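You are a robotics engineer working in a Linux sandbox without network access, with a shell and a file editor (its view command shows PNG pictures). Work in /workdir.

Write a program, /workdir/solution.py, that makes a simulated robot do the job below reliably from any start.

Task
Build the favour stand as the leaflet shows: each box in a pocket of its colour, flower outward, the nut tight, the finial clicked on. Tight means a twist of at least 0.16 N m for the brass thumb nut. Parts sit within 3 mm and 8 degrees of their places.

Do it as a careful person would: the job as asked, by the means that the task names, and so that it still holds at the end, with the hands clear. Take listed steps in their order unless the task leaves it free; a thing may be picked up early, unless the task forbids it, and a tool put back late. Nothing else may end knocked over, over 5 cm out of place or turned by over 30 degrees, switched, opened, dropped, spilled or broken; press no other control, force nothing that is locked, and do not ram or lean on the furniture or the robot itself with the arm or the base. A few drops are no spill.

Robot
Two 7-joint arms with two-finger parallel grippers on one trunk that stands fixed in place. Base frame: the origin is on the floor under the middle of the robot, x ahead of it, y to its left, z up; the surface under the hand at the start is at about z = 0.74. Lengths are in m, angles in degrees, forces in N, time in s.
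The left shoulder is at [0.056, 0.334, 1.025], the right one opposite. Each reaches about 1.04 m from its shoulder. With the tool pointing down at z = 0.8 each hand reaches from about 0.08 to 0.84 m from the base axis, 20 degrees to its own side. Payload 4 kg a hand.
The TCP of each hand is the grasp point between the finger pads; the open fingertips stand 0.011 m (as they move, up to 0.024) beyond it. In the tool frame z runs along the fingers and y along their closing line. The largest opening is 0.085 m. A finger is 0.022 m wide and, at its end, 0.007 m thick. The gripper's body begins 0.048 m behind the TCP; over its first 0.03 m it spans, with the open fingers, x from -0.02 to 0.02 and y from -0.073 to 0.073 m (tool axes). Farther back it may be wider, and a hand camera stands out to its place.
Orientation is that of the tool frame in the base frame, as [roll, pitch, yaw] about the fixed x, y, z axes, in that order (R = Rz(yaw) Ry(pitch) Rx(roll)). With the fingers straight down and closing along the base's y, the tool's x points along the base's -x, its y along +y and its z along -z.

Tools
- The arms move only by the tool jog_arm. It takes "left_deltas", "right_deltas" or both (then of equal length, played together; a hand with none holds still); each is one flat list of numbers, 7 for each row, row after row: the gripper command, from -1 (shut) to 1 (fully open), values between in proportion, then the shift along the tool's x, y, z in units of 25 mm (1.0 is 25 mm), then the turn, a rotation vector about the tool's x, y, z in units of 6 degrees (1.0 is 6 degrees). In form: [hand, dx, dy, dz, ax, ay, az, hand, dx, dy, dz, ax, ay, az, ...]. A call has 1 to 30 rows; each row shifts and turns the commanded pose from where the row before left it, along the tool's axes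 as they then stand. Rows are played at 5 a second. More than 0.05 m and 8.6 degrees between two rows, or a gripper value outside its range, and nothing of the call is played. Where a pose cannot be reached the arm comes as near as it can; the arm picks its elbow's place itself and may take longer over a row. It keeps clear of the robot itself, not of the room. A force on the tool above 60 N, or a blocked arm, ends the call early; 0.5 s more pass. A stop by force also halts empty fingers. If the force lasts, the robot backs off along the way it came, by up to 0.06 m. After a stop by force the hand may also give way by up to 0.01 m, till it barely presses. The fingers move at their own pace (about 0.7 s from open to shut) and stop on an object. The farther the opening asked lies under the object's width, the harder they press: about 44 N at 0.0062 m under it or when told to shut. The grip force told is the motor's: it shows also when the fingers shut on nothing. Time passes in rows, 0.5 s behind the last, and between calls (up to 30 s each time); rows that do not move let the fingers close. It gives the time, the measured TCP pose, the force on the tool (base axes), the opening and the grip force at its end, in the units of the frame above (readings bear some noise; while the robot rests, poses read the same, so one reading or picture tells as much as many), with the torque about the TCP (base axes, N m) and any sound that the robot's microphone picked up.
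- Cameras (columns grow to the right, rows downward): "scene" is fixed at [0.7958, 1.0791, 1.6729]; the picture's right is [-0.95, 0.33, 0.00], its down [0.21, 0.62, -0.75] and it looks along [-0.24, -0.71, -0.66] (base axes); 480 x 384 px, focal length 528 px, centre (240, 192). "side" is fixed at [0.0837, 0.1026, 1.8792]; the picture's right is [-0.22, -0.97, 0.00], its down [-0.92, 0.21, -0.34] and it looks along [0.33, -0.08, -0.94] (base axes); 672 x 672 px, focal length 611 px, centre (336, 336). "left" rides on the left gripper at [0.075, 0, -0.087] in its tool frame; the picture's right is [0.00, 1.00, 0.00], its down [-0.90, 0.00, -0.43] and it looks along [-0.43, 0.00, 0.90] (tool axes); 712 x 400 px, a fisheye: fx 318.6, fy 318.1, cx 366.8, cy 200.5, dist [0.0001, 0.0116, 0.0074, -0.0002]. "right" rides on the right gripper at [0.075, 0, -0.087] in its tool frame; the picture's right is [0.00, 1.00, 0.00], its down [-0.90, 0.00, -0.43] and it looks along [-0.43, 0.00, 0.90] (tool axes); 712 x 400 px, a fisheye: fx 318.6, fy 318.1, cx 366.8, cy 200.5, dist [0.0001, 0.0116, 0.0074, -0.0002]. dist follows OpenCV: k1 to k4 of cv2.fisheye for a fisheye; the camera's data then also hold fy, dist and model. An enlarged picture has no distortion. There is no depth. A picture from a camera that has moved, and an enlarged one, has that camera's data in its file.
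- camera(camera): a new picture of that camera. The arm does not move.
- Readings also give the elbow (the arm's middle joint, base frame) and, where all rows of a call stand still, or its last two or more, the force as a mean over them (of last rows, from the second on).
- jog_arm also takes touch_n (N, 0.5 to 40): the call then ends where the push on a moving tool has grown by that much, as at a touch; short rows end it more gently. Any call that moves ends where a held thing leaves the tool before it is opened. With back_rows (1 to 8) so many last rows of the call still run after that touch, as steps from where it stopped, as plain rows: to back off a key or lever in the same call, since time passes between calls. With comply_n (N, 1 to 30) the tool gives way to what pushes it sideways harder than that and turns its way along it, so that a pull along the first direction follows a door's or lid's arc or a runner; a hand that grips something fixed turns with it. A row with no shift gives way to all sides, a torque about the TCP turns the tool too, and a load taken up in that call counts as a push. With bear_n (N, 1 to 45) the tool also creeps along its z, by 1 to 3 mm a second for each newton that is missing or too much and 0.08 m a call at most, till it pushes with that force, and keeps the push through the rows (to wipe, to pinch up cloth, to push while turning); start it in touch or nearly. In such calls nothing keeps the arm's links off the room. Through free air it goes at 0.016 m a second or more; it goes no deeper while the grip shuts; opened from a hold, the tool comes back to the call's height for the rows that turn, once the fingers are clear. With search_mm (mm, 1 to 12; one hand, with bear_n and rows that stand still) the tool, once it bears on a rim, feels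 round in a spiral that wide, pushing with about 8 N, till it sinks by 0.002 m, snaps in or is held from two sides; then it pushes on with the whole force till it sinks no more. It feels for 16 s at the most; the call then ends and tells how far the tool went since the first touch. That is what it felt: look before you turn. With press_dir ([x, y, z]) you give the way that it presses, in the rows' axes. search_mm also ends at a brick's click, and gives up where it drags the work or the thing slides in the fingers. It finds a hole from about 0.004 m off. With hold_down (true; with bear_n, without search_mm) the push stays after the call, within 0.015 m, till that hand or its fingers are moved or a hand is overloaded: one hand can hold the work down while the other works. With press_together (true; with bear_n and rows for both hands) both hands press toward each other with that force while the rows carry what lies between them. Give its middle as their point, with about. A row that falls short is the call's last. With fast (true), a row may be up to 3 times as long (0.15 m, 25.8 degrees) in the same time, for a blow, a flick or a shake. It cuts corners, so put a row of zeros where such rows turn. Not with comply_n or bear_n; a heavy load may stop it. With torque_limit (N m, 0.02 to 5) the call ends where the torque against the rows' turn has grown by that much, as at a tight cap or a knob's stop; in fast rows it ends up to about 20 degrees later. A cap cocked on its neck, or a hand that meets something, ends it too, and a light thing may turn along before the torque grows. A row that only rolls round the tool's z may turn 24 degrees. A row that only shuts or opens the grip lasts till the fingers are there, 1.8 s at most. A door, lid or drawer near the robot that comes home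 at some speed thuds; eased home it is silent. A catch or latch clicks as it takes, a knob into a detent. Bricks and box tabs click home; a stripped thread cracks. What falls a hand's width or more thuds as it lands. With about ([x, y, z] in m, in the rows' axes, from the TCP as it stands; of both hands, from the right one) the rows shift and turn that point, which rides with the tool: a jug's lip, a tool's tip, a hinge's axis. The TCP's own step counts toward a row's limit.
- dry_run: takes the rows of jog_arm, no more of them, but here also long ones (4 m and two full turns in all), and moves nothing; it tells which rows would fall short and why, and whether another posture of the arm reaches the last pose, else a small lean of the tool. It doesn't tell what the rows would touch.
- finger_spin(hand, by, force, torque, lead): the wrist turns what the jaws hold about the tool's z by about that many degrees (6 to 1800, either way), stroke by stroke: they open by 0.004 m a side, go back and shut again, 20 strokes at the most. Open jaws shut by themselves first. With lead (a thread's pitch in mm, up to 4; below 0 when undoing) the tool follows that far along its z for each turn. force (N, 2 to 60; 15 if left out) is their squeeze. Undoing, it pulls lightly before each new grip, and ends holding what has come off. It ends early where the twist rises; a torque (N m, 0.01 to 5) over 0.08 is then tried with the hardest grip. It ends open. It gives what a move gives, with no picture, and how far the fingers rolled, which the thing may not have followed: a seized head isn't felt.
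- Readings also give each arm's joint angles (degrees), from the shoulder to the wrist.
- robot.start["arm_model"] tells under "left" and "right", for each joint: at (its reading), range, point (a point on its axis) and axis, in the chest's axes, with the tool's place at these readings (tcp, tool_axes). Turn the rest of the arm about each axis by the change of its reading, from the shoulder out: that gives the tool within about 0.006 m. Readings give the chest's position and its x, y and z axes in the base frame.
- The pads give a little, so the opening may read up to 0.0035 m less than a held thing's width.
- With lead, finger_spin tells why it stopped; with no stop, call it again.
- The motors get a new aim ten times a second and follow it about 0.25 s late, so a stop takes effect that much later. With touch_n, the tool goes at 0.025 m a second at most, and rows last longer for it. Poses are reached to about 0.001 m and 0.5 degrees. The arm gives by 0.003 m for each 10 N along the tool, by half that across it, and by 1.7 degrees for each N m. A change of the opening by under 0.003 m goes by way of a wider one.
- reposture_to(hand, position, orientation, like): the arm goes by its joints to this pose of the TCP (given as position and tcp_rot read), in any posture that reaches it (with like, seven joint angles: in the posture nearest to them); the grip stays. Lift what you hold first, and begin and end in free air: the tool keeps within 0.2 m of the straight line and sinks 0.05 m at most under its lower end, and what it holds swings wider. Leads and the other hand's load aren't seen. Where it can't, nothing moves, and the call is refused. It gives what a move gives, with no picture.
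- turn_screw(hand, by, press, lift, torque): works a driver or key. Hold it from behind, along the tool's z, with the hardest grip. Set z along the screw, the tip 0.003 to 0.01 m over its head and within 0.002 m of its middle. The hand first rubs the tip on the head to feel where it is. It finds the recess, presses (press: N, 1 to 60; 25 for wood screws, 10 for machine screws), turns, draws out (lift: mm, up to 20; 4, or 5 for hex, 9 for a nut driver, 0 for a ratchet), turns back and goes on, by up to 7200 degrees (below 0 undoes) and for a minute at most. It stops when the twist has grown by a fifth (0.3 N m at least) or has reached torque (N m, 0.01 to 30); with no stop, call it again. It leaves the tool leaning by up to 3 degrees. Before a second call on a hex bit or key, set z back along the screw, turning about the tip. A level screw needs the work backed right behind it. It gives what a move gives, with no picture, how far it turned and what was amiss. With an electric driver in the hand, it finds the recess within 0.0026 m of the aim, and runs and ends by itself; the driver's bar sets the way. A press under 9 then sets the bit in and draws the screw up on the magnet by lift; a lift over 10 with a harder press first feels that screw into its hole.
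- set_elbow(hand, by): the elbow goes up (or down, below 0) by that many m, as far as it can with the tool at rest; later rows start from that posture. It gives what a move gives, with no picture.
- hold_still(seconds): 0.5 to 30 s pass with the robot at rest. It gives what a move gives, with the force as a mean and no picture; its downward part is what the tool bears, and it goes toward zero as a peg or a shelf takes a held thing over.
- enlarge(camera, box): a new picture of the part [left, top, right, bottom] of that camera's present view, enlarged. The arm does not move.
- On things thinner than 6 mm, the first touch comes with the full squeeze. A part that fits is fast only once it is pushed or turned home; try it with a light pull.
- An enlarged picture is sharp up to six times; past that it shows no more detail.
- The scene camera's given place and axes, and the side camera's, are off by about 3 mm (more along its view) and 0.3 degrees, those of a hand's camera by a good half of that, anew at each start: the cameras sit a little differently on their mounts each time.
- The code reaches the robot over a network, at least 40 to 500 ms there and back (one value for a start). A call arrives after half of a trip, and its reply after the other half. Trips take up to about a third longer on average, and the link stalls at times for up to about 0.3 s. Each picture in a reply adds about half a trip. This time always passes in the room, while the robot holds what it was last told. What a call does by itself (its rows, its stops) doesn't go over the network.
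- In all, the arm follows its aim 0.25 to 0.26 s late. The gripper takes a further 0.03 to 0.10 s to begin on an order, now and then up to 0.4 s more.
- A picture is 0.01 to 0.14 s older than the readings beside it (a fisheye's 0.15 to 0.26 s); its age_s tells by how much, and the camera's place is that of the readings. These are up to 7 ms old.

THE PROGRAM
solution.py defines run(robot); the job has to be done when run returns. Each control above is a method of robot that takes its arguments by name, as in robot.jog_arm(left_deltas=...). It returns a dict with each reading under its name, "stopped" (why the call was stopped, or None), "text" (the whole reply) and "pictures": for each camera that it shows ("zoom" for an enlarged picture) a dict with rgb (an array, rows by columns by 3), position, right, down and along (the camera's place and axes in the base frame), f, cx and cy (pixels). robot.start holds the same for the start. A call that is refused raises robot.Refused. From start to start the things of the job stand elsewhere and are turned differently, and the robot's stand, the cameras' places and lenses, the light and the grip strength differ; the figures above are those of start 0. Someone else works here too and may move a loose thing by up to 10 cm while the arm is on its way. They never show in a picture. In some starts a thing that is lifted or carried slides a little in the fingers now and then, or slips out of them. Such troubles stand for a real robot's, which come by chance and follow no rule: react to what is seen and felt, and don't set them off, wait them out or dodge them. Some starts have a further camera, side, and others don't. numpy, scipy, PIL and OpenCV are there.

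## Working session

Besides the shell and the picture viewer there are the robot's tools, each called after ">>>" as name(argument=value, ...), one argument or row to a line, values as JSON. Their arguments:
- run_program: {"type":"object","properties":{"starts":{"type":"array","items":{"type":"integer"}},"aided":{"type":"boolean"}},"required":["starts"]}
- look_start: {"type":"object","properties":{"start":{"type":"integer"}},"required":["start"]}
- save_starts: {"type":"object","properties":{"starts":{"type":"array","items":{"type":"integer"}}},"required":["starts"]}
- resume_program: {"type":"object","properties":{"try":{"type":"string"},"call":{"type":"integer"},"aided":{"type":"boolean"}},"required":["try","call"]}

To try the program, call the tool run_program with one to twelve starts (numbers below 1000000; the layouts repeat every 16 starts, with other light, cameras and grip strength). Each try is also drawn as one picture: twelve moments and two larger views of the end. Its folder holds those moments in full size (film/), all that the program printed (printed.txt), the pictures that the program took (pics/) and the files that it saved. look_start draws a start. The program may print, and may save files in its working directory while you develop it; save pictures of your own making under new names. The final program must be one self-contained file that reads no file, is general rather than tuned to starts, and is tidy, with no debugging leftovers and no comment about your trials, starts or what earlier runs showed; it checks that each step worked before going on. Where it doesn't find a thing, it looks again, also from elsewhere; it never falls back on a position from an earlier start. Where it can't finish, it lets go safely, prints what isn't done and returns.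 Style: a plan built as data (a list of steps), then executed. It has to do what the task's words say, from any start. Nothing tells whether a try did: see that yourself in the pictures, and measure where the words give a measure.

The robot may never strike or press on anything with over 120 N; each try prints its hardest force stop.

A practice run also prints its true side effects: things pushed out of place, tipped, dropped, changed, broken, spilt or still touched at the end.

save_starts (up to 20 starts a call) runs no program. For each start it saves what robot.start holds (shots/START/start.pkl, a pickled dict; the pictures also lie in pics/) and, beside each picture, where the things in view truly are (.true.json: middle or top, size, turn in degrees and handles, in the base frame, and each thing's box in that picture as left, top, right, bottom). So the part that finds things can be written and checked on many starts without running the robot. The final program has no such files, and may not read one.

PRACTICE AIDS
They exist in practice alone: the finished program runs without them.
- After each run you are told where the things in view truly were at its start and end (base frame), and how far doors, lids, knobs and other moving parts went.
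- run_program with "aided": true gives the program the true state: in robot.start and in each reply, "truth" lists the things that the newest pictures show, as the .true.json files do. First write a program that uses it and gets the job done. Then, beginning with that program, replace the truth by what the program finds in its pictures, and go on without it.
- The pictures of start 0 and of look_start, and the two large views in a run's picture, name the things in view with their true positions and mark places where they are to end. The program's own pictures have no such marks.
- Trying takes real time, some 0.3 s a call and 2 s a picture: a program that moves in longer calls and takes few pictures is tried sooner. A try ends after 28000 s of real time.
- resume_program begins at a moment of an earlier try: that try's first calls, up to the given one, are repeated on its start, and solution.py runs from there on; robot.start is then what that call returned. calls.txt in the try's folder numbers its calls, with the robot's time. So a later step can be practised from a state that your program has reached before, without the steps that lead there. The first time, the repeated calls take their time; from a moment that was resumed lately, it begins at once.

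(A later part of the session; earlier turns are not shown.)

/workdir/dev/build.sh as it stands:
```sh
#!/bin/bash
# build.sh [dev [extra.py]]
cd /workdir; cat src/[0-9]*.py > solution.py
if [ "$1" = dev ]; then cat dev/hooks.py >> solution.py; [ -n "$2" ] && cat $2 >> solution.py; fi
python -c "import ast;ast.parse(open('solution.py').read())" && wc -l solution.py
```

>>> run_program(
  starts=[1011,1004],
  aided=true,
)

```text
start 1011: the program ran to its end; ended at 1162 s after 469 calls; force stops 0; side effects: none; picture: runs/033_start1011/film.png
truly, at the start (base frame, m): favour stand base middle [0.515, -0.06, 0.838], turned -90.0 degrees; upper tier middle [0.56, -0.33, 0.761], turned -90.0 degrees; long pillar middle [0.46, -0.491, 0.785], turned 75.0 degrees; short collar middle [0.728, -0.221, 0.76], turned 37.0 degrees; small blue favour box middle [0.654, 0.283, 0.771], turned 110.0 degrees; small mint favour box middle [0.362, 0.162, 0.771], turned 163.0 degrees; small blue favour box middle [0.515, 0.269, 0.771], turned -154.0 degrees; small mint favour box middle [0.408, 0.24, 0.771], turned -172.0 degrees; small blue favour box middle [0.307, 0.069, 0.763], turned 89.0 degrees; small mint favour box middle [0.638, 0.217, 0.771], turned -20.0 degrees; small blue favour box middle [0.583, 0.288, 0.771], turned 159.0 degrees; small mint favour box middle [0.35, 0.312, 0.771], turned -32.0 degrees; small pink favour box middle [0.347, 0.397, 0.767], turned 180.0 degrees; small pink favour box middle [0.342, -0.18, 0.771], turned -154.0 degrees; small pink favour box middle [0.51, -0.58, 0.763], turned 133.0 degrees; small pink favour box middle [0.438, -0.398, 0.771], turned -97.0 degrees
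truly, at the end (base frame, m): favour stand base middle [0.515, -0.06, 0.838], turned -90.0 degrees; upper tier middle [0.515, -0.06, 0.85], turned 0.0 degrees; long pillar middle [0.515, -0.06, 0.799], turned 143.0 degrees; short collar middle [0.515, -0.06, 0.883], turned 83.0 degrees; small blue favour box middle [0.413, -0.06, 0.785], turned -90.0 degrees; small mint favour box middle [0.589, -0.133, 0.785], turned 45.0 degrees; small blue favour box middle [0.515, 0.042, 0.785], turned 180.0 degrees; small mint favour box middle [0.588, 0.013, 0.785], turned 135.0 degrees; small blue favour box middle [0.619, -0.059, 0.785], turned 90.0 degrees; small mint favour box middle [0.442, -0.133, 0.785], turned -45.0 degrees; small blue favour box middle [0.516, -0.163, 0.785], turned 0.0 degrees; small mint favour box middle [0.442, 0.012, 0.785], turned -135.0 degrees; small pink favour box middle [0.46, -0.06, 0.866], turned -90.0 degrees; small pink favour box middle [0.515, -0.116, 0.866], turned 1.0 degrees; small pink favour box middle [0.516, -0.004, 0.866], turned 180.0 degrees; small pink favour box middle [0.572, -0.059, 0.866], turned 90.0 degrees
Looking again: a mint box is not where it was.
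The nut holds a twist of 0.24 N m.
The favour stand is built.

start 1004: the program ran to its end; ended at 1328 s after 561 calls; force stops 0; side effects: none; picture: runs/033_start1004/film.png
truly, at the start (base frame, m): favour stand base middle [0.415, -0.06, 0.838], turned -90.0 degrees; upper tier middle [0.46, -0.33, 0.761], turned -90.0 degrees; long pillar middle [0.666, -0.394, 0.777], turned -176.0 degrees; short collar middle [0.402, -0.598, 0.76], turned -49.0 degrees; small blue favour box middle [0.4, 0.257, 0.771], turned -37.0 degrees; small mint favour box middle [0.594, -0.016, 0.763], turned 24.0 degrees; small blue favour box middle [0.283, 0.45, 0.763], turned -80.0 degrees; small mint favour box middle [0.458, 0.388, 0.77], turned -43.0 degrees; small blue favour box middle [0.24, 0.048, 0.771], turned 57.0 degrees; small mint favour box middle [0.64, 0.077, 0.763], turned 124.0 degrees; small blue favour box middle [0.254, 0.337, 0.771], turned 92.0 degrees; small mint favour box middle [0.544, 0.285, 0.771], turned -100.0 degrees; small pink favour box middle [0.217, 0.244, 0.768], turned 45.0 degrees; small pink favour box middle [0.306, -0.383, 0.771], turned -163.0 degrees; small pink favour box middle [0.211, -0.496, 0.767], turned 173.0 degrees; small pink favour box middle [0.519, -0.515, 0.768], turned 144.0 degrees
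truly, at the end (base frame, m): favour stand base middle [0.415, -0.06, 0.838], turned -90.0 degrees; upper tier middle [0.415, -0.06, 0.85], turned -90.0 degrees; long pillar middle [0.415, -0.06, 0.799], turned -43.0 degrees; short collar middle [0.415, -0.06, 0.883], turned 28.0 degrees; small blue favour box middle [0.518, -0.059, 0.785], turned 90.0 degrees; small mint favour box middle [0.343, 0.013, 0.785], turned -135.0 degrees; small blue favour box middle [0.415, 0.043, 0.785], turned -180.0 degrees; small mint favour box middle [0.488, 0.013, 0.785], turned 135.0 degrees; small blue favour box middle [0.416, -0.163, 0.785], turned 0.0 degrees; small mint favour box middle [0.487, -0.132, 0.785], turned 45.0 degrees; small blue favour box middle [0.313, -0.06, 0.785], turned -90.0 degrees; small mint favour box middle [0.342, -0.133, 0.785], turned -45.0 degrees; small pink favour box middle [0.359, -0.06, 0.866], turned -90.0 degrees; small pink favour box middle [0.416, -0.004, 0.866], turned -180.0 degrees; small pink favour box middle [0.416, -0.115, 0.866], turned 0.0 degrees; small pink favour box middle [0.471, -0.06, 0.866], turned 90.0 degrees
The nut holds a twist of 0.24 N m.
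The favour stand is built.
```

```bash
cd /workdir; for r in 033_start1011 033_start1004; do echo == $r; grep -E '^[0-9]+ (TUMBLE|ROUGH|CHOOSE|PRINT|SET_ASIDE)' runs/$r/log.txt | cut -c1-150; done
```

```text
== 033_start1011
97 TUMBLE blue box
155 SET_ASIDE cpu 1.8 
155 TUMBLE mint box
172 PRINT Looking again: a mint box is not where it was.
229 ROUGH blue box[0.4572, 0.1337, 0.7562]t110.0y-90 15
267 SET_ASIDE cpu 0.1 
267 CHOOSE cpu 1.7 left blue box[0.6545, 0.2835, 0.7709]t0.0y110 grasp 12 cost 0.6 open 0.062 -> [0.412, -0.06, 0.762] True
297 CHOOSE cpu 1.2 right blue box[0.3072, 0.07, 0.7629]t0.0y90 grasp 12 cost 1.7 open 0.062 -> [0.618, -0.06, 0.762] True
332 CHOOSE cpu 0.7 left blue box[0.5831, 0.2889, 0.771]t0.0y159 grasp 12 cost 1.5 open 0.062 -> [0.515, -0.163, 0.762] True
367 CHOOSE cpu 0.4 right blue box[0.4966, 0.1723, 0.7556]t110.5y-90 grasp 27 cost 16.9 open 0.062 -> [0.496, 0.173, 0.748] False
419 SET_ASIDE cpu 3.2 
419 CHOOSE cpu 0.5 left blue box[0.4957, 0.1734, 0.7732]t0.1y90 grasp 12 cost 1.0 open 0.062 -> [0.515, 0.043, 0.762] True
453 CHOOSE cpu 2.3 right mint box[0.3945, 0.0713, 0.7709]t0.0y157 grasp 12 cost 2.9 open 0.062 -> [0.588, -0.133, 0.762] True
493 CHOOSE cpu 1.7 left mint box[0.6384, 0.2176, 0.7711]t0.0y-19 grasp 14 cost 2.3 open 0.062 -> [0.442, -0.133, 0.762] True
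525 CHOOSE cpu 1.2 left mint box[0.4079, 0.2411, 0.7711]t0.0y-172 grasp 3 cost 2.7 open 0.062 -> [0.588, 0.013, 0.762] True
553 CHOOSE cpu 0.6 left mint box[0.3495, 0.3129, 0.771]t0.0y-32 grasp 12 cost 6.0 open 0.062 -> [0.442, 0.013, 0.762] True
578 CHOOSE cpu 0.8 right long pillar[0.4593, -0.4903, 0.7854]t0.0y97 grasp 0 cost 2.6 open 0.048 -> [0.515, -0.06, 0.762] True
624 CHOOSE cpu 0.6 right upper tier[0.5597, -0.3293, 0.7619]t0.3y90 grasp 4 cost 1.3 open 0.046 -> [0.515, -0.06, 0.837] True
655 CHOOSE cpu 0.7 right short collar[0.7278, -0.2203, 0.7599]t0.0y88 grasp 0 cost 2.6 open 0.048 -> [0.515, -0.06, 0.863] True
702 CHOOSE cpu 1.0 right nut[0.4096, -0.2435, 0.7549]t0.0y88 grasp 2 cost 8.3 open 0.046 -> [0.515, -0.06, 0.912] True
945 PRINT The nut holds a twist of 0.24 N m.
945 CHOOSE cpu 2.0 right pink box[0.4374, -0.3978, 0.7707]t0.0y-97 grasp 12 cost 2.3 open 0.062 -> [0.571, -0.059, 0.843] True
979 CHOOSE cpu 1.6 right pink box[0.5098, -0.58, 0.7628]t0.0y133 grasp 0 cost 1.9 open 0.062 -> [0.515, -0.004, 0.843] True
1006 CHOOSE cpu 1.3 right pink box[0.3413, -0.1792, 0.7707]t0.0y-153 grasp 14 cost 4.3 open 0.062 -> [0.515, -0.115, 0.843] True
1044 CHOOSE cpu 0.6 left pink box[0.3471, 0.3984, 0.7673]t16.7y-180 grasp 12 cost 1.0 open 0.062 -> [0.458, -0.059, 0.842] True
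1082 CHOOSE cpu 1.9 left finial[0.3053, -0.0845, 0.7554]t0.0y80 grasp 0 cost 1.0 open 0.041 -> [0.515, -0.06, 0.92] True
1162 PRINT The favour stand is built.
== 033_start1004
100 TUMBLE blue box
153 SET_ASIDE cpu 0.5 
153 TUMBLE mint box
190 SET_ASIDE cpu 0.5 
190 TUMBLE long pillar
226 SET_ASIDE cpu 0.4 
226 TUMBLE finial
265 SET_ASIDE cpu 0.4 
314 ROUGH blue box[0.5114, 0.1382, 0.756]t110.0y-180 15
351 SET_ASIDE cpu 0.1 
351 CHOOSE cpu 1.9 left blue box[0.4004, 0.2577, 0.7709]t0.0y-37 grasp 12 cost 1.3 open 0.062 -> [0.518, -0.06, 0.762] True
380 CHOOSE cpu 1.4 left blue box[0.2398, 0.0485, 0.7709]t0.0y57 grasp 12 cost 1.9 open 0.062 -> [0.415, -0.163, 0.762] True
412 CHOOSE cpu 0.8 left blue box[0.2543, 0.3379, 0.7709]t0.0y92 grasp 18 cost 7.4 open 0.062 -> [0.312, -0.06, 0.762] True
440 CHOOSE cpu 0.4 left blue box[0.5107, 0.1384, 0.7558]t110.3y180 grasp 27 cost 21.6 open 0.062 -> [0.511, 0.138, 0.748] False
478 SET_ASIDE cpu 0.9 
478 CHOOSE cpu 0.7 left blue box[0.5112, 0.1374, 0.7717]t0.2y30 grasp 12 cost 2.2 open 0.062 -> [0.415, 0.043, 0.762] True
515 ROUGH mint box[0.3187, 0.1378, 0.7709]t89.1y-138 5
548 SET_ASIDE cpu 0.4 
548 CHOOSE cpu 2.3 left mint box[0.511, 0.137, 0.7715]t0.1y120 grasp 12 cost 1.9 open 0.062 -> [0.488, -0.133, 0.762] True
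580 CHOOSE cpu 1.7 left mint box[0.5449, 0.2861, 0.771]t0.0y-99 grasp 1 cost 1.6 open 0.062 -> [0.342, -0.133, 0.762] True
609 CHOOSE cpu 1.2 left mint box[0.4586, 0.3896, 0.769]t16.0y-42 grasp 16 cost 5.1 open 0.062 -> [0.488, 0.013, 0.762] True
639 CHOOSE cpu 0.9 left mint box[0.5944, -0.0159, 0.7628]t0.0y25 grasp 1 cost 6.0 open 0.062 -> [0.342, 0.013, 0.762] True
669 ROUGH long pillar[0.2827, -0.2178, 0.7638]t90.0y-120 2
710 SET_ASIDE cpu 0.8 
710 CHOOSE cpu 0.9 left long pillar[0.511, 0.1769, 0.7852]t0.2y-150 grasp 0 cost 2.1 open 0.048 -> [0.415, -0.06, 0.762] True
750 CHOOSE cpu 0.6 left upper tier[0.4607, -0.3296, 0.7619]t0.4y90 grasp 5 cost 2.4 open 0.046 -> [0.415, -0.06, 0.837] True
781 CHOOSE cpu 0.6 right short collar[0.4026, -0.5981, 0.7599]t0.0y89 grasp 0 cost 2.8 open 0.048 -> [0.415, -0.06, 0.863] True
821 CHOOSE cpu 0.6 right nut[0.4688, -0.4493, 0.7551]t0.0y97 grasp 2 cost 6.1 open 0.046 -> [0.415, -0.06, 0.912] True
1075 PRINT The nut holds a twist of 0.24 N m.
1075 CHOOSE cpu 2.1 right pink box[0.5196, -0.5156, 0.7674]t12.4y144 grasp 12 cost 4.5 open 0.062 -> [0.471, -0.061, 0.843] True
1113 CHOOSE cpu 1.7 right pink box[0.3065, -0.383, 0.7708]t0.0y-163 grasp 4 cost 5.6 open 0.062 -> [0.416, -0.004, 0.843] True
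1144 CHOOSE cpu 1.1 right pink box[0.216, 0.2452, 0.7668]t15.0y44 grasp 7 cost 6.6 open 0.062 -> [0.359, -0.061, 0.844] True
1179 CHOOSE cpu 0.5 right pink box[0.2113, -0.4961, 0.7661]t10.5y172 grasp 19 cost 8.6 open 0.062 -> [0.416, -0.116, 0.844] True
1209 ROUGH finial[0.3961, 0.1364, 0.7605]t80.0y153 1
1250 SET_ASIDE cpu 0.2 
1250 CHOOSE cpu 1.6 left finial[0.4723, 0.1377, 0.7639]t0.2y150 grasp 0 cost 0.8 open 0.041 -> [0.415, -0.06, 0.92] True
1327 PRINT The favour stand is built.
```

View /workdir/runs/033_start1004/film.png

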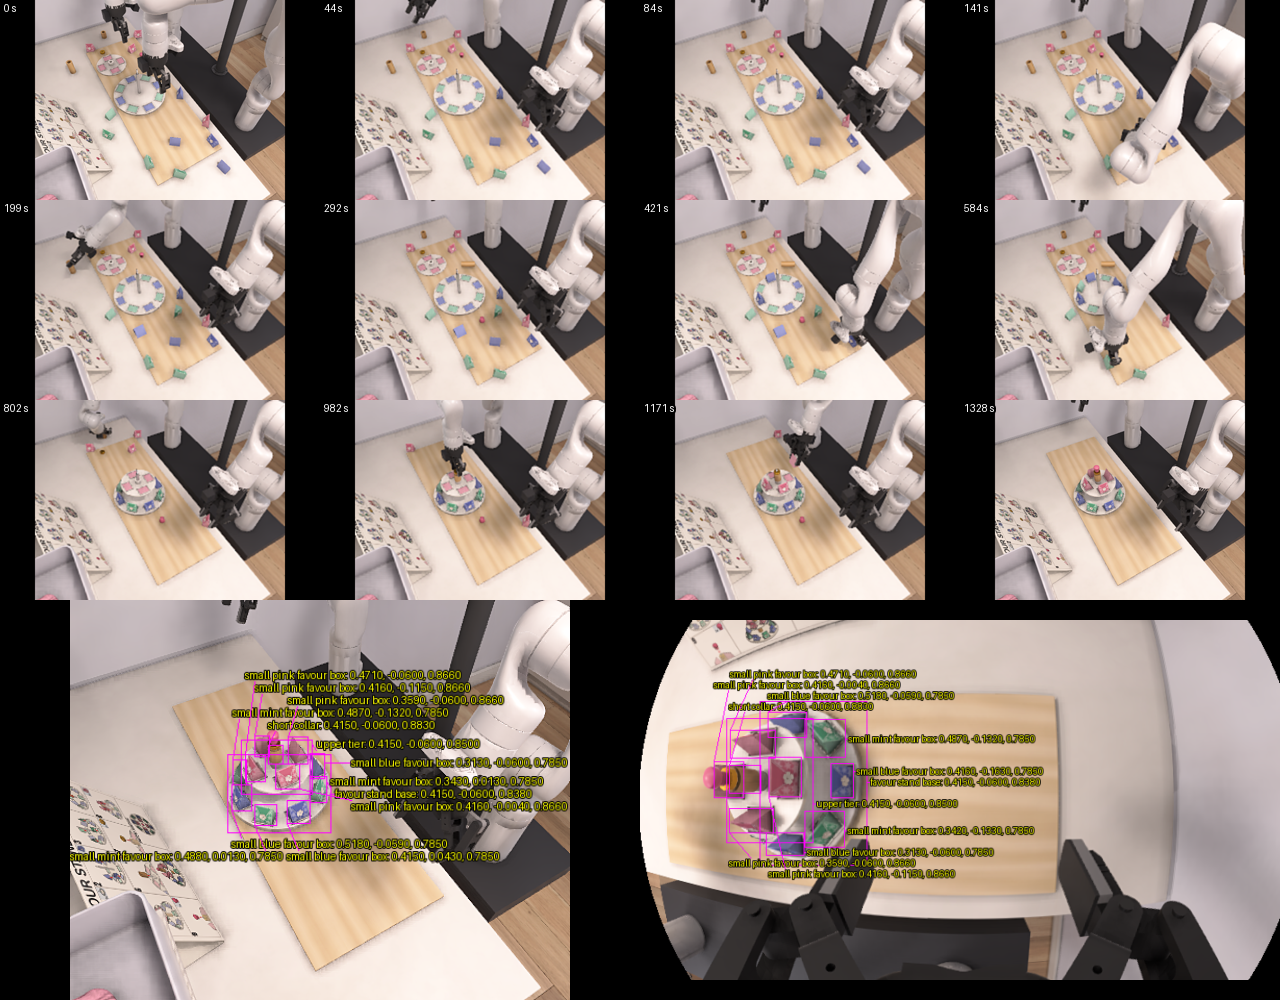

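```bash
cd /workdir; dev/build.sh dev
```

```text
2177 solution.py
```

>>> run_program(
  starts=[2000,2001,2002,2003,2004,2005,2006,2007],
  aided=true,
)

```text
start 2000: the program ran to its end; ended at 889 s after 386 calls; force stops 0; side effects: none; picture: runs/034_start2000/film.png
truly, at the start (base frame, m): favour stand base middle [0.602, -0.021, 0.838], turned 88.0 degrees; upper tier middle [0.56, -0.28, 0.761], turned -90.0 degrees; long pillar middle [0.766, -0.37, 0.777], turned -177.0 degrees; short collar middle [0.354, -0.361, 0.768], turned -151.0 degrees; small blue favour box middle [0.501, 0.352, 0.771], turned 40.0 degrees; small mint favour box middle [0.326, 0.378, 0.769], turned 69.0 degrees; small blue favour box middle [0.496, 0.456, 0.767], turned 71.0 degrees; small mint favour box middle [0.496, 0.198, 0.771], turned 66.0 degrees; small blue favour box middle [0.346, 0.279, 0.771], turned -34.0 degrees; small mint favour box middle [0.426, 0.459, 0.767], turned -123.0 degrees; small blue favour box middle [0.745, 0.276, 0.763], turned -27.0 degrees; small mint favour box middle [0.621, 0.486, 0.763], turned -6.0 degrees; small pink favour box middle [0.337, 0.143, 0.771], turned 140.0 degrees; small pink favour box middle [0.419, 0.054, 0.771], turned 46.0 degrees; small pink favour box middle [0.312, -0.195, 0.767], turned -80.0 degrees; small pink favour box middle [0.584, -0.531, 0.763], turned -135.0 degrees
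truly, at the end (base frame, m): favour stand base middle [0.602, -0.021, 0.838], turned 88.0 degrees; upper tier middle [0.603, -0.021, 0.85], turned -2.0 degrees; long pillar middle [0.602, -0.021, 0.799], turned -145.0 degrees; short collar middle [0.602, -0.021, 0.883], turned -5.0 degrees; small blue favour box middle [0.706, -0.025, 0.785], turned 87.0 degrees; small mint favour box middle [0.532, 0.055, 0.785], turned -137.0 degrees; small blue favour box middle [0.599, -0.123, 0.785], turned -2.0 degrees; small mint favour box middle [0.673, -0.097, 0.785], turned 43.0 degrees; small blue favour box middle [0.499, -0.017, 0.785], turned -92.0 degrees; small mint favour box middle [0.678, 0.049, 0.785], turned 133.0 degrees; small blue favour box middle [0.606, 0.082, 0.785], turned 178.0 degrees; small mint favour box middle [0.527, -0.091, 0.785], turned -47.0 degrees; small pink favour box middle [0.605, 0.036, 0.866], turned 178.0 degrees; small pink favour box middle [0.659, -0.022, 0.866], turned 88.0 degrees; small pink favour box middle [0.601, -0.077, 0.866], turned -3.0 degrees; small pink favour box middle [0.548, -0.017, 0.866], turned -92.0 degrees
The nut holds a twist of 0.23 N m.
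The favour stand is built.

start 2001: the program ran to its end; ended at 1302 s after 483 calls; force stops 0; side effects: none; picture: runs/034_start2001/film.png
truly, at the start (base frame, m): favour stand base middle [0.415, -0.06, 0.838], turned -90.0 degrees; upper tier middle [0.56, -0.313, 0.761], turned -91.0 degrees; long pillar middle [0.494, -0.587, 0.777], turned 124.0 degrees; short collar middle [0.217, -0.457, 0.764], turned 98.0 degrees; small blue favour box middle [0.628, 0.208, 0.763], turned -88.0 degrees; small mint favour box middle [0.414, 0.192, 0.771], turned -26.0 degrees; small blue favour box middle [0.224, 0.345, 0.769], turned 32.0 degrees; small mint favour box middle [0.412, 0.251, 0.771], turned 10.0 degrees; small blue favour box middle [0.562, 0.284, 0.77], turned 138.0 degrees; small mint favour box middle [0.272, 0.204, 0.771], turned -44.0 degrees; small blue favour box middle [0.359, 0.319, 0.771], turned -159.0 degrees; small mint favour box middle [0.218, 0.087, 0.767], turned 87.0 degrees; small pink favour box middle [0.395, 0.419, 0.763], turned 49.0 degrees; small pink favour box middle [0.224, -0.358, 0.769], turned -7.0 degrees; small pink favour box middle [0.219, -0.122, 0.768], turned 121.0 degrees; small pink favour box middle [0.324, -0.282, 0.771], turned 30.0 degrees
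truly, at the end (base frame, m): favour stand base middle [0.415, -0.06, 0.838], turned -90.0 degrees; upper tier middle [0.415, -0.06, 0.85], turned 2.0 degrees; long pillar middle [0.415, -0.061, 0.799], turned -80.0 degrees; short collar middle [0.415, -0.06, 0.883], turned 42.0 degrees; small blue favour box middle [0.518, -0.061, 0.785], turned 90.0 degrees; small mint favour box middle [0.488, 0.014, 0.785], turned 135.0 degrees; small blue favour box middle [0.313, -0.059, 0.785], turned -90.0 degrees; small mint favour box middle [0.343, -0.133, 0.785], turned -45.0 degrees; small blue favour box middle [0.415, 0.043, 0.785], turned -180.0 degrees; small mint favour box middle [0.488, -0.133, 0.785], turned 45.0 degrees; small blue favour box middle [0.416, -0.163, 0.785], turned 0.0 degrees; small mint favour box middle [0.343, 0.012, 0.785], turned -135.0 degrees; small pink favour box middle [0.414, -0.004, 0.866], turned -178.0 degrees; small pink favour box middle [0.417, -0.115, 0.866], turned 2.0 degrees; small pink favour box middle [0.359, -0.062, 0.866], turned -88.0 degrees; small pink favour box middle [0.47, -0.058, 0.866], turned 91.0 degrees
Looking again: the mint box has left the fingers.
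The nut holds a twist of 0.23 N m.
Looking again: the pink box has left the fingers.
The favour stand is built.

start 2002: the program ran to its end; ended at 954 s after 377 calls; force stops 0; side effects: none; picture: runs/034_start2002/film.png
truly, at the start (base frame, m): favour stand base middle [0.465, 0.04, 0.838], turned -90.0 degrees; upper tier middle [0.621, -0.242, 0.76], turned 158.0 degrees; long pillar middle [0.337, -0.329, 0.785], turned 166.0 degrees; short collar middle [0.434, -0.38, 0.768], turned -155.0 degrees; small blue favour box middle [0.426, 0.354, 0.771], turned 67.0 degrees; small mint favour box middle [0.41, 0.522, 0.763], turned 160.0 degrees; small blue favour box middle [0.596, 0.522, 0.763], turned 76.0 degrees; small mint favour box middle [0.321, 0.385, 0.771], turned -10.0 degrees; small blue favour box middle [0.563, 0.445, 0.771], turned 49.0 degrees; small mint favour box middle [0.335, 0.479, 0.771], turned -43.0 degrees; small blue favour box middle [0.529, 0.298, 0.771], turned 91.0 degrees; small mint favour box middle [0.264, 0.275, 0.768], turned 130.0 degrees; small pink favour box middle [0.275, -0.01, 0.769], turned 154.0 degrees; small pink favour box middle [0.647, -0.079, 0.763], turned -2.0 degrees; small pink favour box middle [0.497, -0.462, 0.763], turned 146.0 degrees; small pink favour box middle [0.351, -0.169, 0.771], turned -68.0 degrees
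truly, at the end (base frame, m): favour stand base middle [0.465, 0.04, 0.838], turned -90.0 degrees; upper tier middle [0.465, 0.04, 0.85], turned 90.0 degrees; long pillar middle [0.466, 0.04, 0.799], turned 160.0 degrees; short collar middle [0.465, 0.041, 0.883], turned -146.0 degrees; small blue favour box middle [0.466, -0.063, 0.785], turned 0.0 degrees; small mint favour box middle [0.538, -0.032, 0.785], turned 45.0 degrees; small blue favour box middle [0.362, 0.04, 0.785], turned -90.0 degrees; small mint favour box middle [0.537, 0.113, 0.785], turned 135.0 degrees; small blue favour box middle [0.465, 0.142, 0.785], turned -180.0 degrees; small mint favour box middle [0.392, 0.113, 0.785], turned -135.0 degrees; small blue favour box middle [0.568, 0.04, 0.785], turned 90.0 degrees; small mint favour box middle [0.392, -0.033, 0.785], turned -45.0 degrees; small pink favour box middle [0.409, 0.04, 0.866], turned -91.0 degrees; small pink favour box middle [0.52, 0.04, 0.866], turned 90.0 degrees; small pink favour box middle [0.465, -0.016, 0.866], turned 0.0 degrees; small pink favour box middle [0.465, 0.095, 0.866], turned -180.0 degrees
The nut holds a twist of 0.24 N m.
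The favour stand is built.

start 2003: the program ran to its end; ended at 1057 s after 460 calls; force stops 0; side effects: none; picture: runs/034_start2003/film.png
truly, at the start (base frame, m): favour stand base middle [0.515, -0.06, 0.838], turned -90.0 degrees; upper tier middle [0.56, -0.33, 0.761], turned -90.0 degrees; long pillar middle [0.46, -0.491, 0.785], turned 75.0 degrees; short collar middle [0.728, -0.221, 0.76], turned 37.0 degrees; small blue favour box middle [0.654, 0.283, 0.771], turned 110.0 degrees; small mint favour box middle [0.362, 0.162, 0.771], turned 163.0 degrees; small blue favour box middle [0.515, 0.269, 0.771], turned -154.0 degrees; small mint favour box middle [0.408, 0.24, 0.771], turned -172.0 degrees; small blue favour box middle [0.307, 0.069, 0.763], turned 90.0 degrees; small mint favour box middle [0.638, 0.217, 0.771], turned -20.0 degrees; small blue favour box middle [0.583, 0.288, 0.771], turned 159.0 degrees; small mint favour box middle [0.35, 0.312, 0.771], turned -32.0 degrees; small pink favour box middle [0.347, 0.397, 0.767], turned -180.0 degrees; small pink favour box middle [0.342, -0.18, 0.771], turned -154.0 degrees; small pink favour box middle [0.51, -0.58, 0.763], turned 133.0 degrees; small pink favour box middle [0.438, -0.398, 0.771], turned -97.0 degrees
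truly, at the end (base frame, m): favour stand base middle [0.515, -0.06, 0.838], turned -90.0 degrees; upper tier middle [0.515, -0.06, 0.85], turned -90.0 degrees; long pillar middle [0.515, -0.061, 0.799], turned 43.0 degrees; short collar middle [0.515, -0.06, 0.883], turned 16.0 degrees; small blue favour box middle [0.619, -0.059, 0.785], turned 90.0 degrees; small mint favour box middle [0.588, -0.134, 0.785], turned 45.0 degrees; small blue favour box middle [0.516, 0.043, 0.785], turned 180.0 degrees; small mint favour box middle [0.588, 0.013, 0.785], turned 135.0 degrees; small blue favour box middle [0.514, -0.164, 0.785], turned 0.0 degrees; small mint favour box middle [0.443, -0.133, 0.785], turned -44.0 degrees; small blue favour box middle [0.413, -0.06, 0.785], turned -90.0 degrees; small mint favour box middle [0.442, 0.013, 0.785], turned -135.0 degrees; small pink favour box middle [0.46, -0.06, 0.866], turned -89.0 degrees; small pink favour box middle [0.515, -0.004, 0.866], turned -179.0 degrees; small pink favour box middle [0.571, -0.059, 0.866], turned 91.0 degrees; small pink favour box middle [0.516, -0.115, 0.866], turned 0.0 degrees
Looking again: the long pillar has left the fingers.
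Looking again: the long pillar has left the fingers.
The nut holds a twist of 0.21 N m.
The favour stand is built.

start 2004: the program ran to its end; ended at 1036 s after 429 calls; force stops 0; side effects: none; picture: runs/034_start2004/film.png
truly, at the start (base frame, m): favour stand base middle [0.415, -0.06, 0.838], turned -90.0 degrees; upper tier middle [0.541, -0.306, 0.761], turned 179.0 degrees; long pillar middle [0.582, -0.552, 0.777], turned 155.0 degrees; short collar middle [0.309, -0.267, 0.768], turned 11.0 degrees; small blue favour box middle [0.236, 0.28, 0.771], turned 173.0 degrees; small mint favour box middle [0.541, 0.33, 0.771], turned 37.0 degrees; small blue favour box middle [0.611, 0.04, 0.763], turned 35.0 degrees; small mint favour box middle [0.347, 0.342, 0.771], turned 79.0 degrees; small blue favour box middle [0.544, 0.178, 0.771], turned 84.0 degrees; small mint favour box middle [0.282, 0.396, 0.768], turned 113.0 degrees; small blue favour box middle [0.463, 0.32, 0.771], turned -6.0 degrees; small mint favour box middle [0.236, 0.082, 0.771], turned 39.0 degrees; small pink favour box middle [0.263, 0.169, 0.771], turned -127.0 degrees; small pink favour box middle [0.395, -0.357, 0.771], turned -127.0 degrees; small pink favour box middle [0.223, -0.031, 0.768], turned -76.0 degrees; small pink favour box middle [0.432, -0.587, 0.763], turned 179.0 degrees
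truly, at the end (base frame, m): favour stand base middle [0.415, -0.06, 0.838], turned -90.0 degrees; upper tier middle [0.415, -0.06, 0.85], turned 180.0 degrees; long pillar middle [0.415, -0.059, 0.799], turned -107.0 degrees; short collar middle [0.415, -0.06, 0.883], turned -17.0 degrees; small blue favour box middle [0.311, -0.06, 0.785], turned -90.0 degrees; small mint favour box middle [0.487, 0.013, 0.785], turned 135.0 degrees; small blue favour box middle [0.416, -0.163, 0.785], turned 0.0 degrees; small mint favour box middle [0.342, 0.012, 0.785], turned -135.0 degrees; small blue favour box middle [0.518, -0.059, 0.785], turned 90.0 degrees; small mint favour box middle [0.342, -0.132, 0.785], turned -45.0 degrees; small blue favour box middle [0.415, 0.043, 0.785], turned 180.0 degrees; small mint favour box middle [0.489, -0.133, 0.785], turned 45.0 degrees; small pink favour box middle [0.416, -0.115, 0.866], turned 0.0 degrees; small pink favour box middle [0.415, -0.003, 0.866], turned -180.0 degrees; small pink favour box middle [0.36, -0.06, 0.866], turned -90.0 degrees; small pink favour box middle [0.472, -0.06, 0.866], turned 90.0 degrees
Looking again: a blue box is not where it was.
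The nut holds a twist of 0.23 N m.
The favour stand is built.

start 2005: the program ran to its end; ended at 1082 s after 399 calls; force stops 0; side effects: none; picture: runs/034_start2005/film.png
truly, at the start (base frame, m): favour stand base middle [0.65, 0.043, 0.838], turned 15.0 degrees; upper tier middle [0.61, -0.23, 0.761], turned -90.0 degrees; long pillar middle [0.743, -0.313, 0.777], turned -104.0 degrees; short collar middle [0.615, -0.376, 0.768], turned -2.0 degrees; small blue favour box middle [0.68, 0.487, 0.77], turned 42.0 degrees; small mint favour box middle [0.622, 0.273, 0.771], turned -113.0 degrees; small blue favour box middle [0.763, 0.276, 0.763], turned 170.0 degrees; small mint favour box middle [0.371, 0.184, 0.767], turned -89.0 degrees; small blue favour box middle [0.522, 0.495, 0.768], turned 105.0 degrees; small mint favour box middle [0.367, 0.425, 0.767], turned 95.0 degrees; small blue favour box middle [0.611, 0.395, 0.771], turned -113.0 degrees; small mint favour box middle [0.7, 0.373, 0.771], turned -117.0 degrees; small pink favour box middle [0.392, -0.01, 0.771], turned -84.0 degrees; small pink favour box middle [0.497, -0.361, 0.771], turned 64.0 degrees; small pink favour box middle [0.436, -0.145, 0.771], turned 19.0 degrees; small pink favour box middle [0.362, -0.229, 0.767], turned -99.0 degrees
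truly, at the end (base frame, m): favour stand base middle [0.65, 0.043, 0.838], turned 15.0 degrees; upper tier middle [0.65, 0.043, 0.85], turned -75.0 degrees; long pillar middle [0.65, 0.043, 0.799], turned -68.0 degrees; short collar middle [0.65, 0.043, 0.883], turned 99.0 degrees; small blue favour box middle [0.624, 0.142, 0.785], turned -165.0 degrees; small mint favour box middle [0.562, 0.094, 0.785], turned -120.0 degrees; small blue favour box middle [0.551, 0.016, 0.785], turned -75.0 degrees; small mint favour box middle [0.739, -0.008, 0.785], turned 60.0 degrees; small blue favour box middle [0.75, 0.069, 0.785], turned 105.0 degrees; small mint favour box middle [0.701, 0.132, 0.785], turned 149.0 degrees; small blue favour box middle [0.677, -0.056, 0.785], turned 15.0 degrees; small mint favour box middle [0.597, -0.047, 0.785], turned -31.0 degrees; small pink favour box middle [0.636, 0.096, 0.866], turned -166.0 degrees; small pink favour box middle [0.665, -0.012, 0.866], turned 15.0 degrees; small pink favour box middle [0.704, 0.057, 0.866], turned 104.0 degrees; small pink favour box middle [0.596, 0.029, 0.866], turned -75.0 degrees
The nut holds a twist of 0.29 N m.
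The favour stand is built.

start 2006: the program ran to its end; ended at 1083 s after 437 calls; force stops 0; side effects: none; picture: runs/034_start2006/film.png
truly, at the start (base frame, m): favour stand base middle [0.615, 0.04, 0.838], turned -90.0 degrees; upper tier middle [0.691, -0.232, 0.761], turned 70.0 degrees; long pillar middle [0.625, -0.447, 0.756], turned -6.0 degrees; short collar middle [0.512, -0.128, 0.768], turned -167.0 degrees; small blue favour box middle [0.83, 0.231, 0.763], turned -172.0 degrees; small mint favour box middle [0.461, 0.269, 0.771], turned -30.0 degrees; small blue favour box middle [0.446, 0.502, 0.767], turned -75.0 degrees; small mint favour box middle [0.54, 0.451, 0.771], turned -93.0 degrees; small blue favour box middle [0.6, 0.46, 0.771], turned 142.0 degrees; small mint favour box middle [0.765, 0.445, 0.769], turned 168.0 degrees; small blue favour box middle [0.676, 0.358, 0.771], turned -162.0 degrees; small mint favour box middle [0.754, 0.328, 0.771], turned 121.0 degrees; small pink favour box middle [0.423, 0.381, 0.769], turned -129.0 degrees; small pink favour box middle [0.415, -0.291, 0.768], turned -163.0 degrees; small pink favour box middle [0.535, -0.265, 0.771], turned -7.0 degrees; small pink favour box middle [0.414, -0.224, 0.767], turned -84.0 degrees
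truly, at the end (base frame, m): favour stand base middle [0.615, 0.04, 0.838], turned -90.0 degrees; upper tier middle [0.615, 0.041, 0.85], turned 90.0 degrees; long pillar middle [0.615, 0.04, 0.799], turned 97.0 degrees; short collar middle [0.615, 0.041, 0.883], turned 168.0 degrees; small blue favour box middle [0.615, 0.143, 0.785], turned 180.0 degrees; small mint favour box middle [0.543, -0.032, 0.785], turned -45.0 degrees; small blue favour box middle [0.512, 0.041, 0.785], turned -90.0 degrees; small mint favour box middle [0.689, 0.113, 0.785], turned 135.0 degrees; small blue favour box middle [0.718, 0.041, 0.785], turned 90.0 degrees; small mint favour box middle [0.543, 0.113, 0.785], turned -135.0 degrees; small blue favour box middle [0.615, -0.062, 0.785], turned 0.0 degrees; small mint favour box middle [0.687, -0.032, 0.785], turned 45.0 degrees; small pink favour box middle [0.671, 0.04, 0.866], turned 90.0 degrees; small pink favour box middle [0.615, -0.015, 0.866], turned -1.0 degrees; small pink favour box middle [0.615, 0.097, 0.866], turned -180.0 degrees; small pink favour box middle [0.559, 0.041, 0.866], turned -91.0 degrees
The nut holds a twist of 0.24 N m.
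The favour stand is built.

start 2007: the program ran to its end; ended at 990 s after 382 calls; force stops 0; side effects: none; picture: runs/034_start2007/film.png
truly, at the start (base frame, m): favour stand base middle [0.465, -0.06, 0.838], turned -90.0 degrees; upper tier middle [0.51, -0.33, 0.761], turned -90.0 degrees; long pillar middle [0.382, -0.258, 0.785], turned 123.0 degrees; short collar middle [0.634, -0.512, 0.755], turned -120.0 degrees; small blue favour box middle [0.486, 0.429, 0.763], turned 100.0 degrees; small mint favour box middle [0.683, -0.117, 0.763], turned -171.0 degrees; small blue favour box middle [0.456, 0.326, 0.771], turned 86.0 degrees; small mint favour box middle [0.346, 0.428, 0.763], turned 143.0 degrees; small blue favour box middle [0.621, 0.135, 0.768], turned -31.0 degrees; small mint favour box middle [0.546, 0.353, 0.771], turned 55.0 degrees; small blue favour box middle [0.292, -0.089, 0.771], turned 122.0 degrees; small mint favour box middle [0.363, 0.158, 0.771], turned -42.0 degrees; small pink favour box middle [0.557, 0.235, 0.771], turned -44.0 degrees; small pink favour box middle [0.382, -0.583, 0.763], turned 110.0 degrees; small pink favour box middle [0.267, -0.202, 0.768], turned 54.0 degrees; small pink favour box middle [0.394, -0.41, 0.771], turned 94.0 degrees
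truly, at the end (base frame, m): favour stand base middle [0.465, -0.06, 0.838], turned -90.0 degrees; upper tier middle [0.465, -0.06, 0.85], turned -90.0 degrees; long pillar middle [0.465, -0.059, 0.799], turned 133.0 degrees; short collar middle [0.465, -0.06, 0.883], turned -75.0 degrees; small blue favour box middle [0.465, -0.163, 0.785], turned 0.0 degrees; small mint favour box middle [0.538, -0.133, 0.785], turned 45.0 degrees; small blue favour box middle [0.466, 0.043, 0.785], turned 180.0 degrees; small mint favour box middle [0.538, 0.013, 0.785], turned 135.0 degrees; small blue favour box middle [0.362, -0.06, 0.785], turned -90.0 degrees; small mint favour box middle [0.392, -0.132, 0.785], turned -45.0 degrees; small blue favour box middle [0.568, -0.06, 0.785], turned 90.0 degrees; small mint favour box middle [0.393, 0.013, 0.785], turned -135.0 degrees; small pink favour box middle [0.465, -0.004, 0.866], turned -180.0 degrees; small pink favour box middle [0.521, -0.06, 0.866], turned 90.0 degrees; small pink favour box middle [0.409, -0.06, 0.866], turned -90.0 degrees; small pink favour box middle [0.465, -0.116, 0.866], turned 0.0 degrees
The nut holds a twist of 0.23 N m.
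The favour stand is built.
```

```bash
cd /workdir; ls runs/034_start2003 | grep -v '^z' ; ls runs/034_start2003/film; cat dev/margins.py | head -40; for r in runs/034_*; do echo "$r $(grep -c 'LOWER.* False' $r/log.txt) falselower; $(grep -c bear_n $r/log.txt) feel; $(grep -c REFUSED $r/log.txt) refused; relays $(grep -c 'CHOOSE.*False' $r/log.txt); minhand $(grep ' hand ' $r/log.txt | awk '{print $NF}' | sort -n | head -3 | tr '\n' ' ')"; done
```

```text
calls.txt
film
film.png
log.txt
pics
printed.txt
solution.py
start.pkl
00_0s.png
01_33s.png
02_69s.png
03_91s.png
04_159s.png
05_204s.png
06_291s.png
07_373s.png
08_541s.png
09_718s.png
10_988s.png
11_1057s.png
"""support statistics by stage and kind: margins.py glob..."""
import sys,glob,re,collections,numpy as np
S=collections.defaultdict(list)
for g in sys.argv[1:]:
  for d in sorted(glob.glob('/workdir/runs/'+g)):
    tag={}; seen=set(); n=d.split('start')[-1]
    for l in open(d+'/log.txt'):
        w=l.split()
        if len(w)>3 and w[1]=='pic': tag[w[2]]=w[3].split('/')[-1]
        m=re.match(r'\d+ +fit (.*?) (\d+) \[(\d+)\] .* sup ([\d.]+) (\d+)',l)
        if m and (m[3],m[1]) not in seen and int(m[5])>=10:
            seen.add((m[3],m[1])); S[tag.get(m[3]),m[1]].append((float(m[4]),n,m[3]))
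        m=re.match(r'\d+ +hand (.*?) (\d+) .* sup ([\d.]+)',l)
        if m: S['hand',m[1]].append((float(m[3]),n,m[2]))
for k in sorted(S,key=str):
    v=sorted(S[k]); print(k,len(v),'med',np.median([a[0] for a in v]).round(2),' '.join(f'{a}@{n}:{i}' for a,n,i in v[:5]))
runs/034_start2000 0 falselower; 0 feel; 3 refused; relays 0; minhand 0.96 0.97 1.0 
runs/034_start2001 0 falselower; 1 feel; 16 refused; relays 0; minhand 0.96 0.97 0.97 
runs/034_start2002 0 falselower; 0 feel; 0 refused; relays 0; minhand 0.95 0.98 0.99 
runs/034_start2003 0 falselower; 1 feel; 0 refused; relays 1; minhand 0.88 0.96 0.97 
runs/034_start2004 0 falselower; 1 feel; 8 refused; relays 0; minhand 0.95 0.98 0.99 
runs/034_start2005 0 falselower; 1 feel; 2 refused; relays 1; minhand 0.98 0.99 0.99 
runs/034_start2006 0 falselower; 0 feel; 0 refused; relays 2; minhand 0.91 0.99 1.0 
runs/034_start2007 0 falselower; 0 feel; 0 refused; relays 0; minhand 0.91 0.97 1.0 
```

```bash
cd /workdir; dev/py dev/margins.py '034_*' '032_*' | cut -c1-170; grep -h REFUSED runs/034_*/log.txt | sed 's/^[0-9]* //; s/[0-9.]\+/N/g' | sort | uniq -c | cut -c1-250; grep -B1 -A14 'fing' runs/034_start2003/log.txt | tail -32 | cut -c1-230
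```

```text
('confirm', 'blue box') 44 med 1.0 0.74@2004:46 0.84@2007:29 0.89@1048:25 0.89@2005:29 0.91@2000:25
('confirm', 'finial') 11 med 0.84 0.66@1012:95 0.68@2003:125 0.76@2004:108 0.81@1019:124 0.83@2000:95
('confirm', 'long pillar') 11 med 1.0 0.98@1019:73 1.0@1012:58 1.0@1048:80 1.0@2000:58 1.0@2001:71
('confirm', 'mint box') 44 med 1.0 0.84@2007:53 0.89@1012:53 0.89@1048:63 0.89@2004:66 0.89@2005:45
('confirm', 'nut') 11 med 1.0 1.0@1012:72 1.0@1019:101 1.0@1048:94 1.0@2000:72 1.0@2001:85
('confirm', 'pink box') 44 med 1.0 0.56@1048:104 0.89@2000:78 0.89@2002:90 0.9@2001:91 0.91@1048:108
('confirm', 'short collar') 11 med 1.0 0.97@1019:96 0.99@2000:67 0.99@2007:67 1.0@1012:67 1.0@1048:89
('confirm', 'upper tier') 11 med 1.0 0.78@2000:62 0.82@1048:84 1.0@1012:62 1.0@1019:77 1.0@2001:75
('examine', 'blue box') 50 med 1.0 0.0@1019:26 0.0@2004:26 0.96@1048:46 0.96@2006:34 0.96@2007:22
('examine', 'finial') 11 med 1.0 0.99@2005:94 1.0@1012:92 1.0@1019:121 1.0@1048:114 1.0@2000:92
('examine', 'long pillar') 13 med 0.83 0.71@2003:83 0.76@2001:68 0.78@1019:70 0.79@2003:55 0.82@1048:77
('examine', 'mint box') 46 med 1.0 0.63@1048:60 0.93@1019:53 0.96@1048:64 0.96@2001:50 0.96@2006:48
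('examine', 'nut') 12 med 1.0 1.0@1012:69 1.0@1019:98 1.0@1048:91 1.0@2000:69 1.0@2001:82
('examine', 'pink box') 46 med 1.0 0.89@2005:87 0.91@1048:109 0.96@2001:100 0.96@2001:88 0.96@2005:83
('examine', 'short collar') 13 med 0.76 0.36@1019:79 0.66@1048:86 0.68@2002:64 0.68@2003:92 0.73@2001:77
('examine', 'upper tier') 11 med 1.0 1.0@1012:59 1.0@1019:74 1.0@1048:81 1.0@2000:59 1.0@2001:72
('hand', 'blue box') 51 med 1.0 1.0@1012:24 1.0@1012:28 1.0@1012:32 1.0@1012:36 1.0@1019:24
('hand', 'finial') 11 med 0.98 0.94@1048:116 0.95@2004:107 0.96@2003:124 0.97@1019:123 0.97@2000:94
('hand', 'long pillar') 11 med 0.97 0.88@2003:85 0.91@2006:61 0.96@1019:72 0.96@2000:57 0.97@2001:70
('hand', 'mint box') 45 med 1.0 1.0@1012:40 1.0@1012:44 1.0@1012:48 1.0@1012:52 1.0@1019:55
('hand', 'nut') 11 med 1.0 1.0@1012:71 1.0@1019:100 1.0@1048:93 1.0@2000:71 1.0@2001:84
('hand', 'pink box') 45 med 1.0 0.96@2001:90 0.98@1048:99 0.99@2005:85 1.0@1012:77 1.0@1012:81
('hand', 'short collar') 11 med 0.99 0.91@2007:66 0.95@2002:66 0.97@2001:79 0.97@2003:96 0.98@1048:88
('hand', 'upper tier') 11 med 1.0 1.0@1012:61 1.0@1019:76 1.0@1048:83 1.0@2000:61 1.0@2001:74
('seat_load', 'base') 132 med 0.93 0.67@2005:47 0.71@1048:29 0.72@2003:43 0.74@1048:27 0.74@2000:70
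('seat_load', 'upper tier') 39 med 1.0 0.76@2001:114 0.81@1048:106 0.87@1048:110 0.87@2005:90 0.89@2003:114
('tighten', 'nut') 11 med 1.0 1.0@1012:74 1.0@1019:103 1.0@1048:96 1.0@2000:74 1.0@2001:87
('tighten', 'upper tier') 11 med 1.0 0.73@1048:95 0.98@2000:73 1.0@1012:73 1.0@1019:102 1.0@2001:86
     29 REFUSED reposture_to it found no way there; nothing moved
468    . 225 jog_ r 2  [0.3963, -0.3396, 1.0674]   [-5, -10, -1, 115, -3, 55, 5] F [0.2, 0.4, 0.5] Tz -0.02 w 0.0386 0.0  
470    . 226 repo r   [0.4419, -0.5009, 1.0497] [-0.1, -0.9, -0.3] 2 [-24, 12, 2, 92, -2, 71, 27] F [-1.2, 0.2, -0.2] Tz -0.03 w 0.0386 0.1  
471    . 227 jog_ r 1  [0.4424, -0.5001, 1.0497]   [-24, 12, 2, 92, -2, 71, 26] F [0.2, 0.8, -0.6] Tz 0.02 w 0.085 0.1  
471    pic 70 sweep/snapshot
473    . 229 repo r   [0.6026, -0.4799, 1.0497] [0.6, 0.1, -0.3] 1 [-20, 19, -1, 87, -10, 50, 25] F [-0.4, 0.2, 0.2] Tz 0.0 w 0.085 0.1  
473    pic 71 sweep/snapshot
477    . 231 repo r   [0.592, -0.3304, 1.0701] [-0.0, -0.4, 0.1] 4 [-53, 13, -62, 112, 43, 21, -39] F [-0.4, -0.3, -0.1] Tz 0.02 w 0.085 0.2  
477    pic 72 sweep/snapshot
482    . 233 repo r   [0.5315, -0.1397, 1.0703] [-0.5, 0.3, 0.3] 0 [38, 5, 0, 117, 66, 31, -90] F [0.0, -0.7, 0.0] Tz -0.03 w 0.085 0.0  
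482    pic 73 sweep/snapshot
487    . 235 repo r   [0.462, -0.2197, 1.0499] [-0.0, 0.3, -0.1] 0 [16, 8, 0, 97, 3, 64, -18] F [0.5, -0.2, -0.1] Tz 0.01 w 0.085 0.0  
487    pic 74 sweep/snapshot
489    . 237 repo r   [0.3599, -0.3598, 1.07] [-0.1, 0.2, 0.0] 0 [-9, -18, 0, 122, -5, 51, 12] F [-0.5, 0.4, -0.4] Tz 0.03 w 0.085 0.1  
--
659    . 337 jog_ l 4 {'touch_n': 5} [0.5166, -0.0591, 0.9354]   [40, 44, 0, 59, 0, 75, 124] F [-0.4, 0.6, 0.4] Tz 0.0 w 0.0455 0.1  
718    . 338 fing l   [0.5154, -0.0602, 0.934]   [24, 49, -37, 59, 28, 78, 148] F [-0.6, -0.6, 0.2] Tz 0.02 w 0.0445 0.0  {'fingers rolled': 760.0, 'strokes': 5}
790    . 339 fing l   [0.5154, -0.0598, 0.9325]   [22, 51, -43, 59, 32, 80, 156] F [0.4, -0.7, 0.8] Tz 0.0 w 0.0445 0.1  {'fingers rolled': 910.0, 'strokes': 6}
844    . 340 fing l   [0.5154, -0.0594, 0.9313]   [27, 48, -31, 59, 23, 77, 103] F [0.2, 0.4, -0.8] Tz -0.01 w 0.0445 0.0 the twist at the wrist rose to the torque asked for {'fingers rolled': 529.0, 'strokes': 5}
846    . 341 jog_ l 1  [0.5155, -0.0596, 0.9314]   [27, 48, -31, 59, 23, 77, 103] F [-0.5, -0.5, -0.2] Tz -0.04 w 0.0292 19.1  
846    . 342 jog_ l 1  [0.5156, -0.0596, 0.9314]   [27, 48, -31, 59, 23, 77, 103] F [-0.8, -2.0, 0.0] Tz 0.24 w 0.0292 19.9  
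848    . 343 hold l   [0.5156, -0.0596, 0.9314]   [27, 48, -31, 59, 23, 77, 103] F [-1.1, -2.3, -0.5] Tz 0.17 w 0.0292 19.9  
849    . 344 hold l   [0.5156, -0.0596, 0.9314]   [27, 48, -31, 59, 23, 77, 103] F [-1.5, -2.4, -0.5] Tz 0.19 w 0.0292 19.7  
850    . 345 hold l   [0.5156, -0.0596, 0.9314]   [27, 48, -31, 59, 23, 77, 103] F [-1.0, -1.9, -0.1] Tz 0.18 w 0.0292 20.2  
851    . 346 jog_ l 1  [0.5161, -0.0587, 0.9312]   [26, 48, -31, 59, 23, 77, 103] F [-1.1, 0.4, -0.9] Tz 0.0 w 0.0458 0.0  
852    . 347 jog_ l 4  [0.5155, -0.0594, 0.9929]   [28, 46, -31, 51, 22, 86, 105] F [0.6, -0.2, 0.4] Tz 0.02 w 0.0458 0.1  
852    pic 104 tighten
852    fit nut 1 [104] d [0.15, -0.37, 0.24] [-0.4, -0.3, 2.5] sup 1.0 31
852 PRINT The nut holds a twist of 0.21 N m.
852 CHOOSE cpu 2.2 right pink box[0.438, -0.3979, 0.7708]t0.0y-97 grasp 0 cost 0.9 open 0.062 -> [0.515, -0.117, 0.843] True
860    . 349 repo l   [0.36, 0.3597, 1.0701] [0.0, -0.3, 0.1] 0 [-10, -18, 0, 121, -5, 52, 13] F [-0.2, 0.2, 0.4] Tz -0.03 w 0.0458 0.1  
863    . 350 repo r   [0.438, -0.3977, 0.8429] [-0.0, 0.1, -0.3] 0 [-10, 26, 0, 114, 0, 38, 3] F [0.2, 1.6, 0.8] Tz -0.02 w 0.085 0.1  
864    . 351 jog_ r 1  [0.4382, -0.3977, 0.8433]   [-10, 26, 0, 114, 0, 38, 3] F [0.5, 0.3, 0.1] Tz 0.0 w 0.062 0.0  
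```

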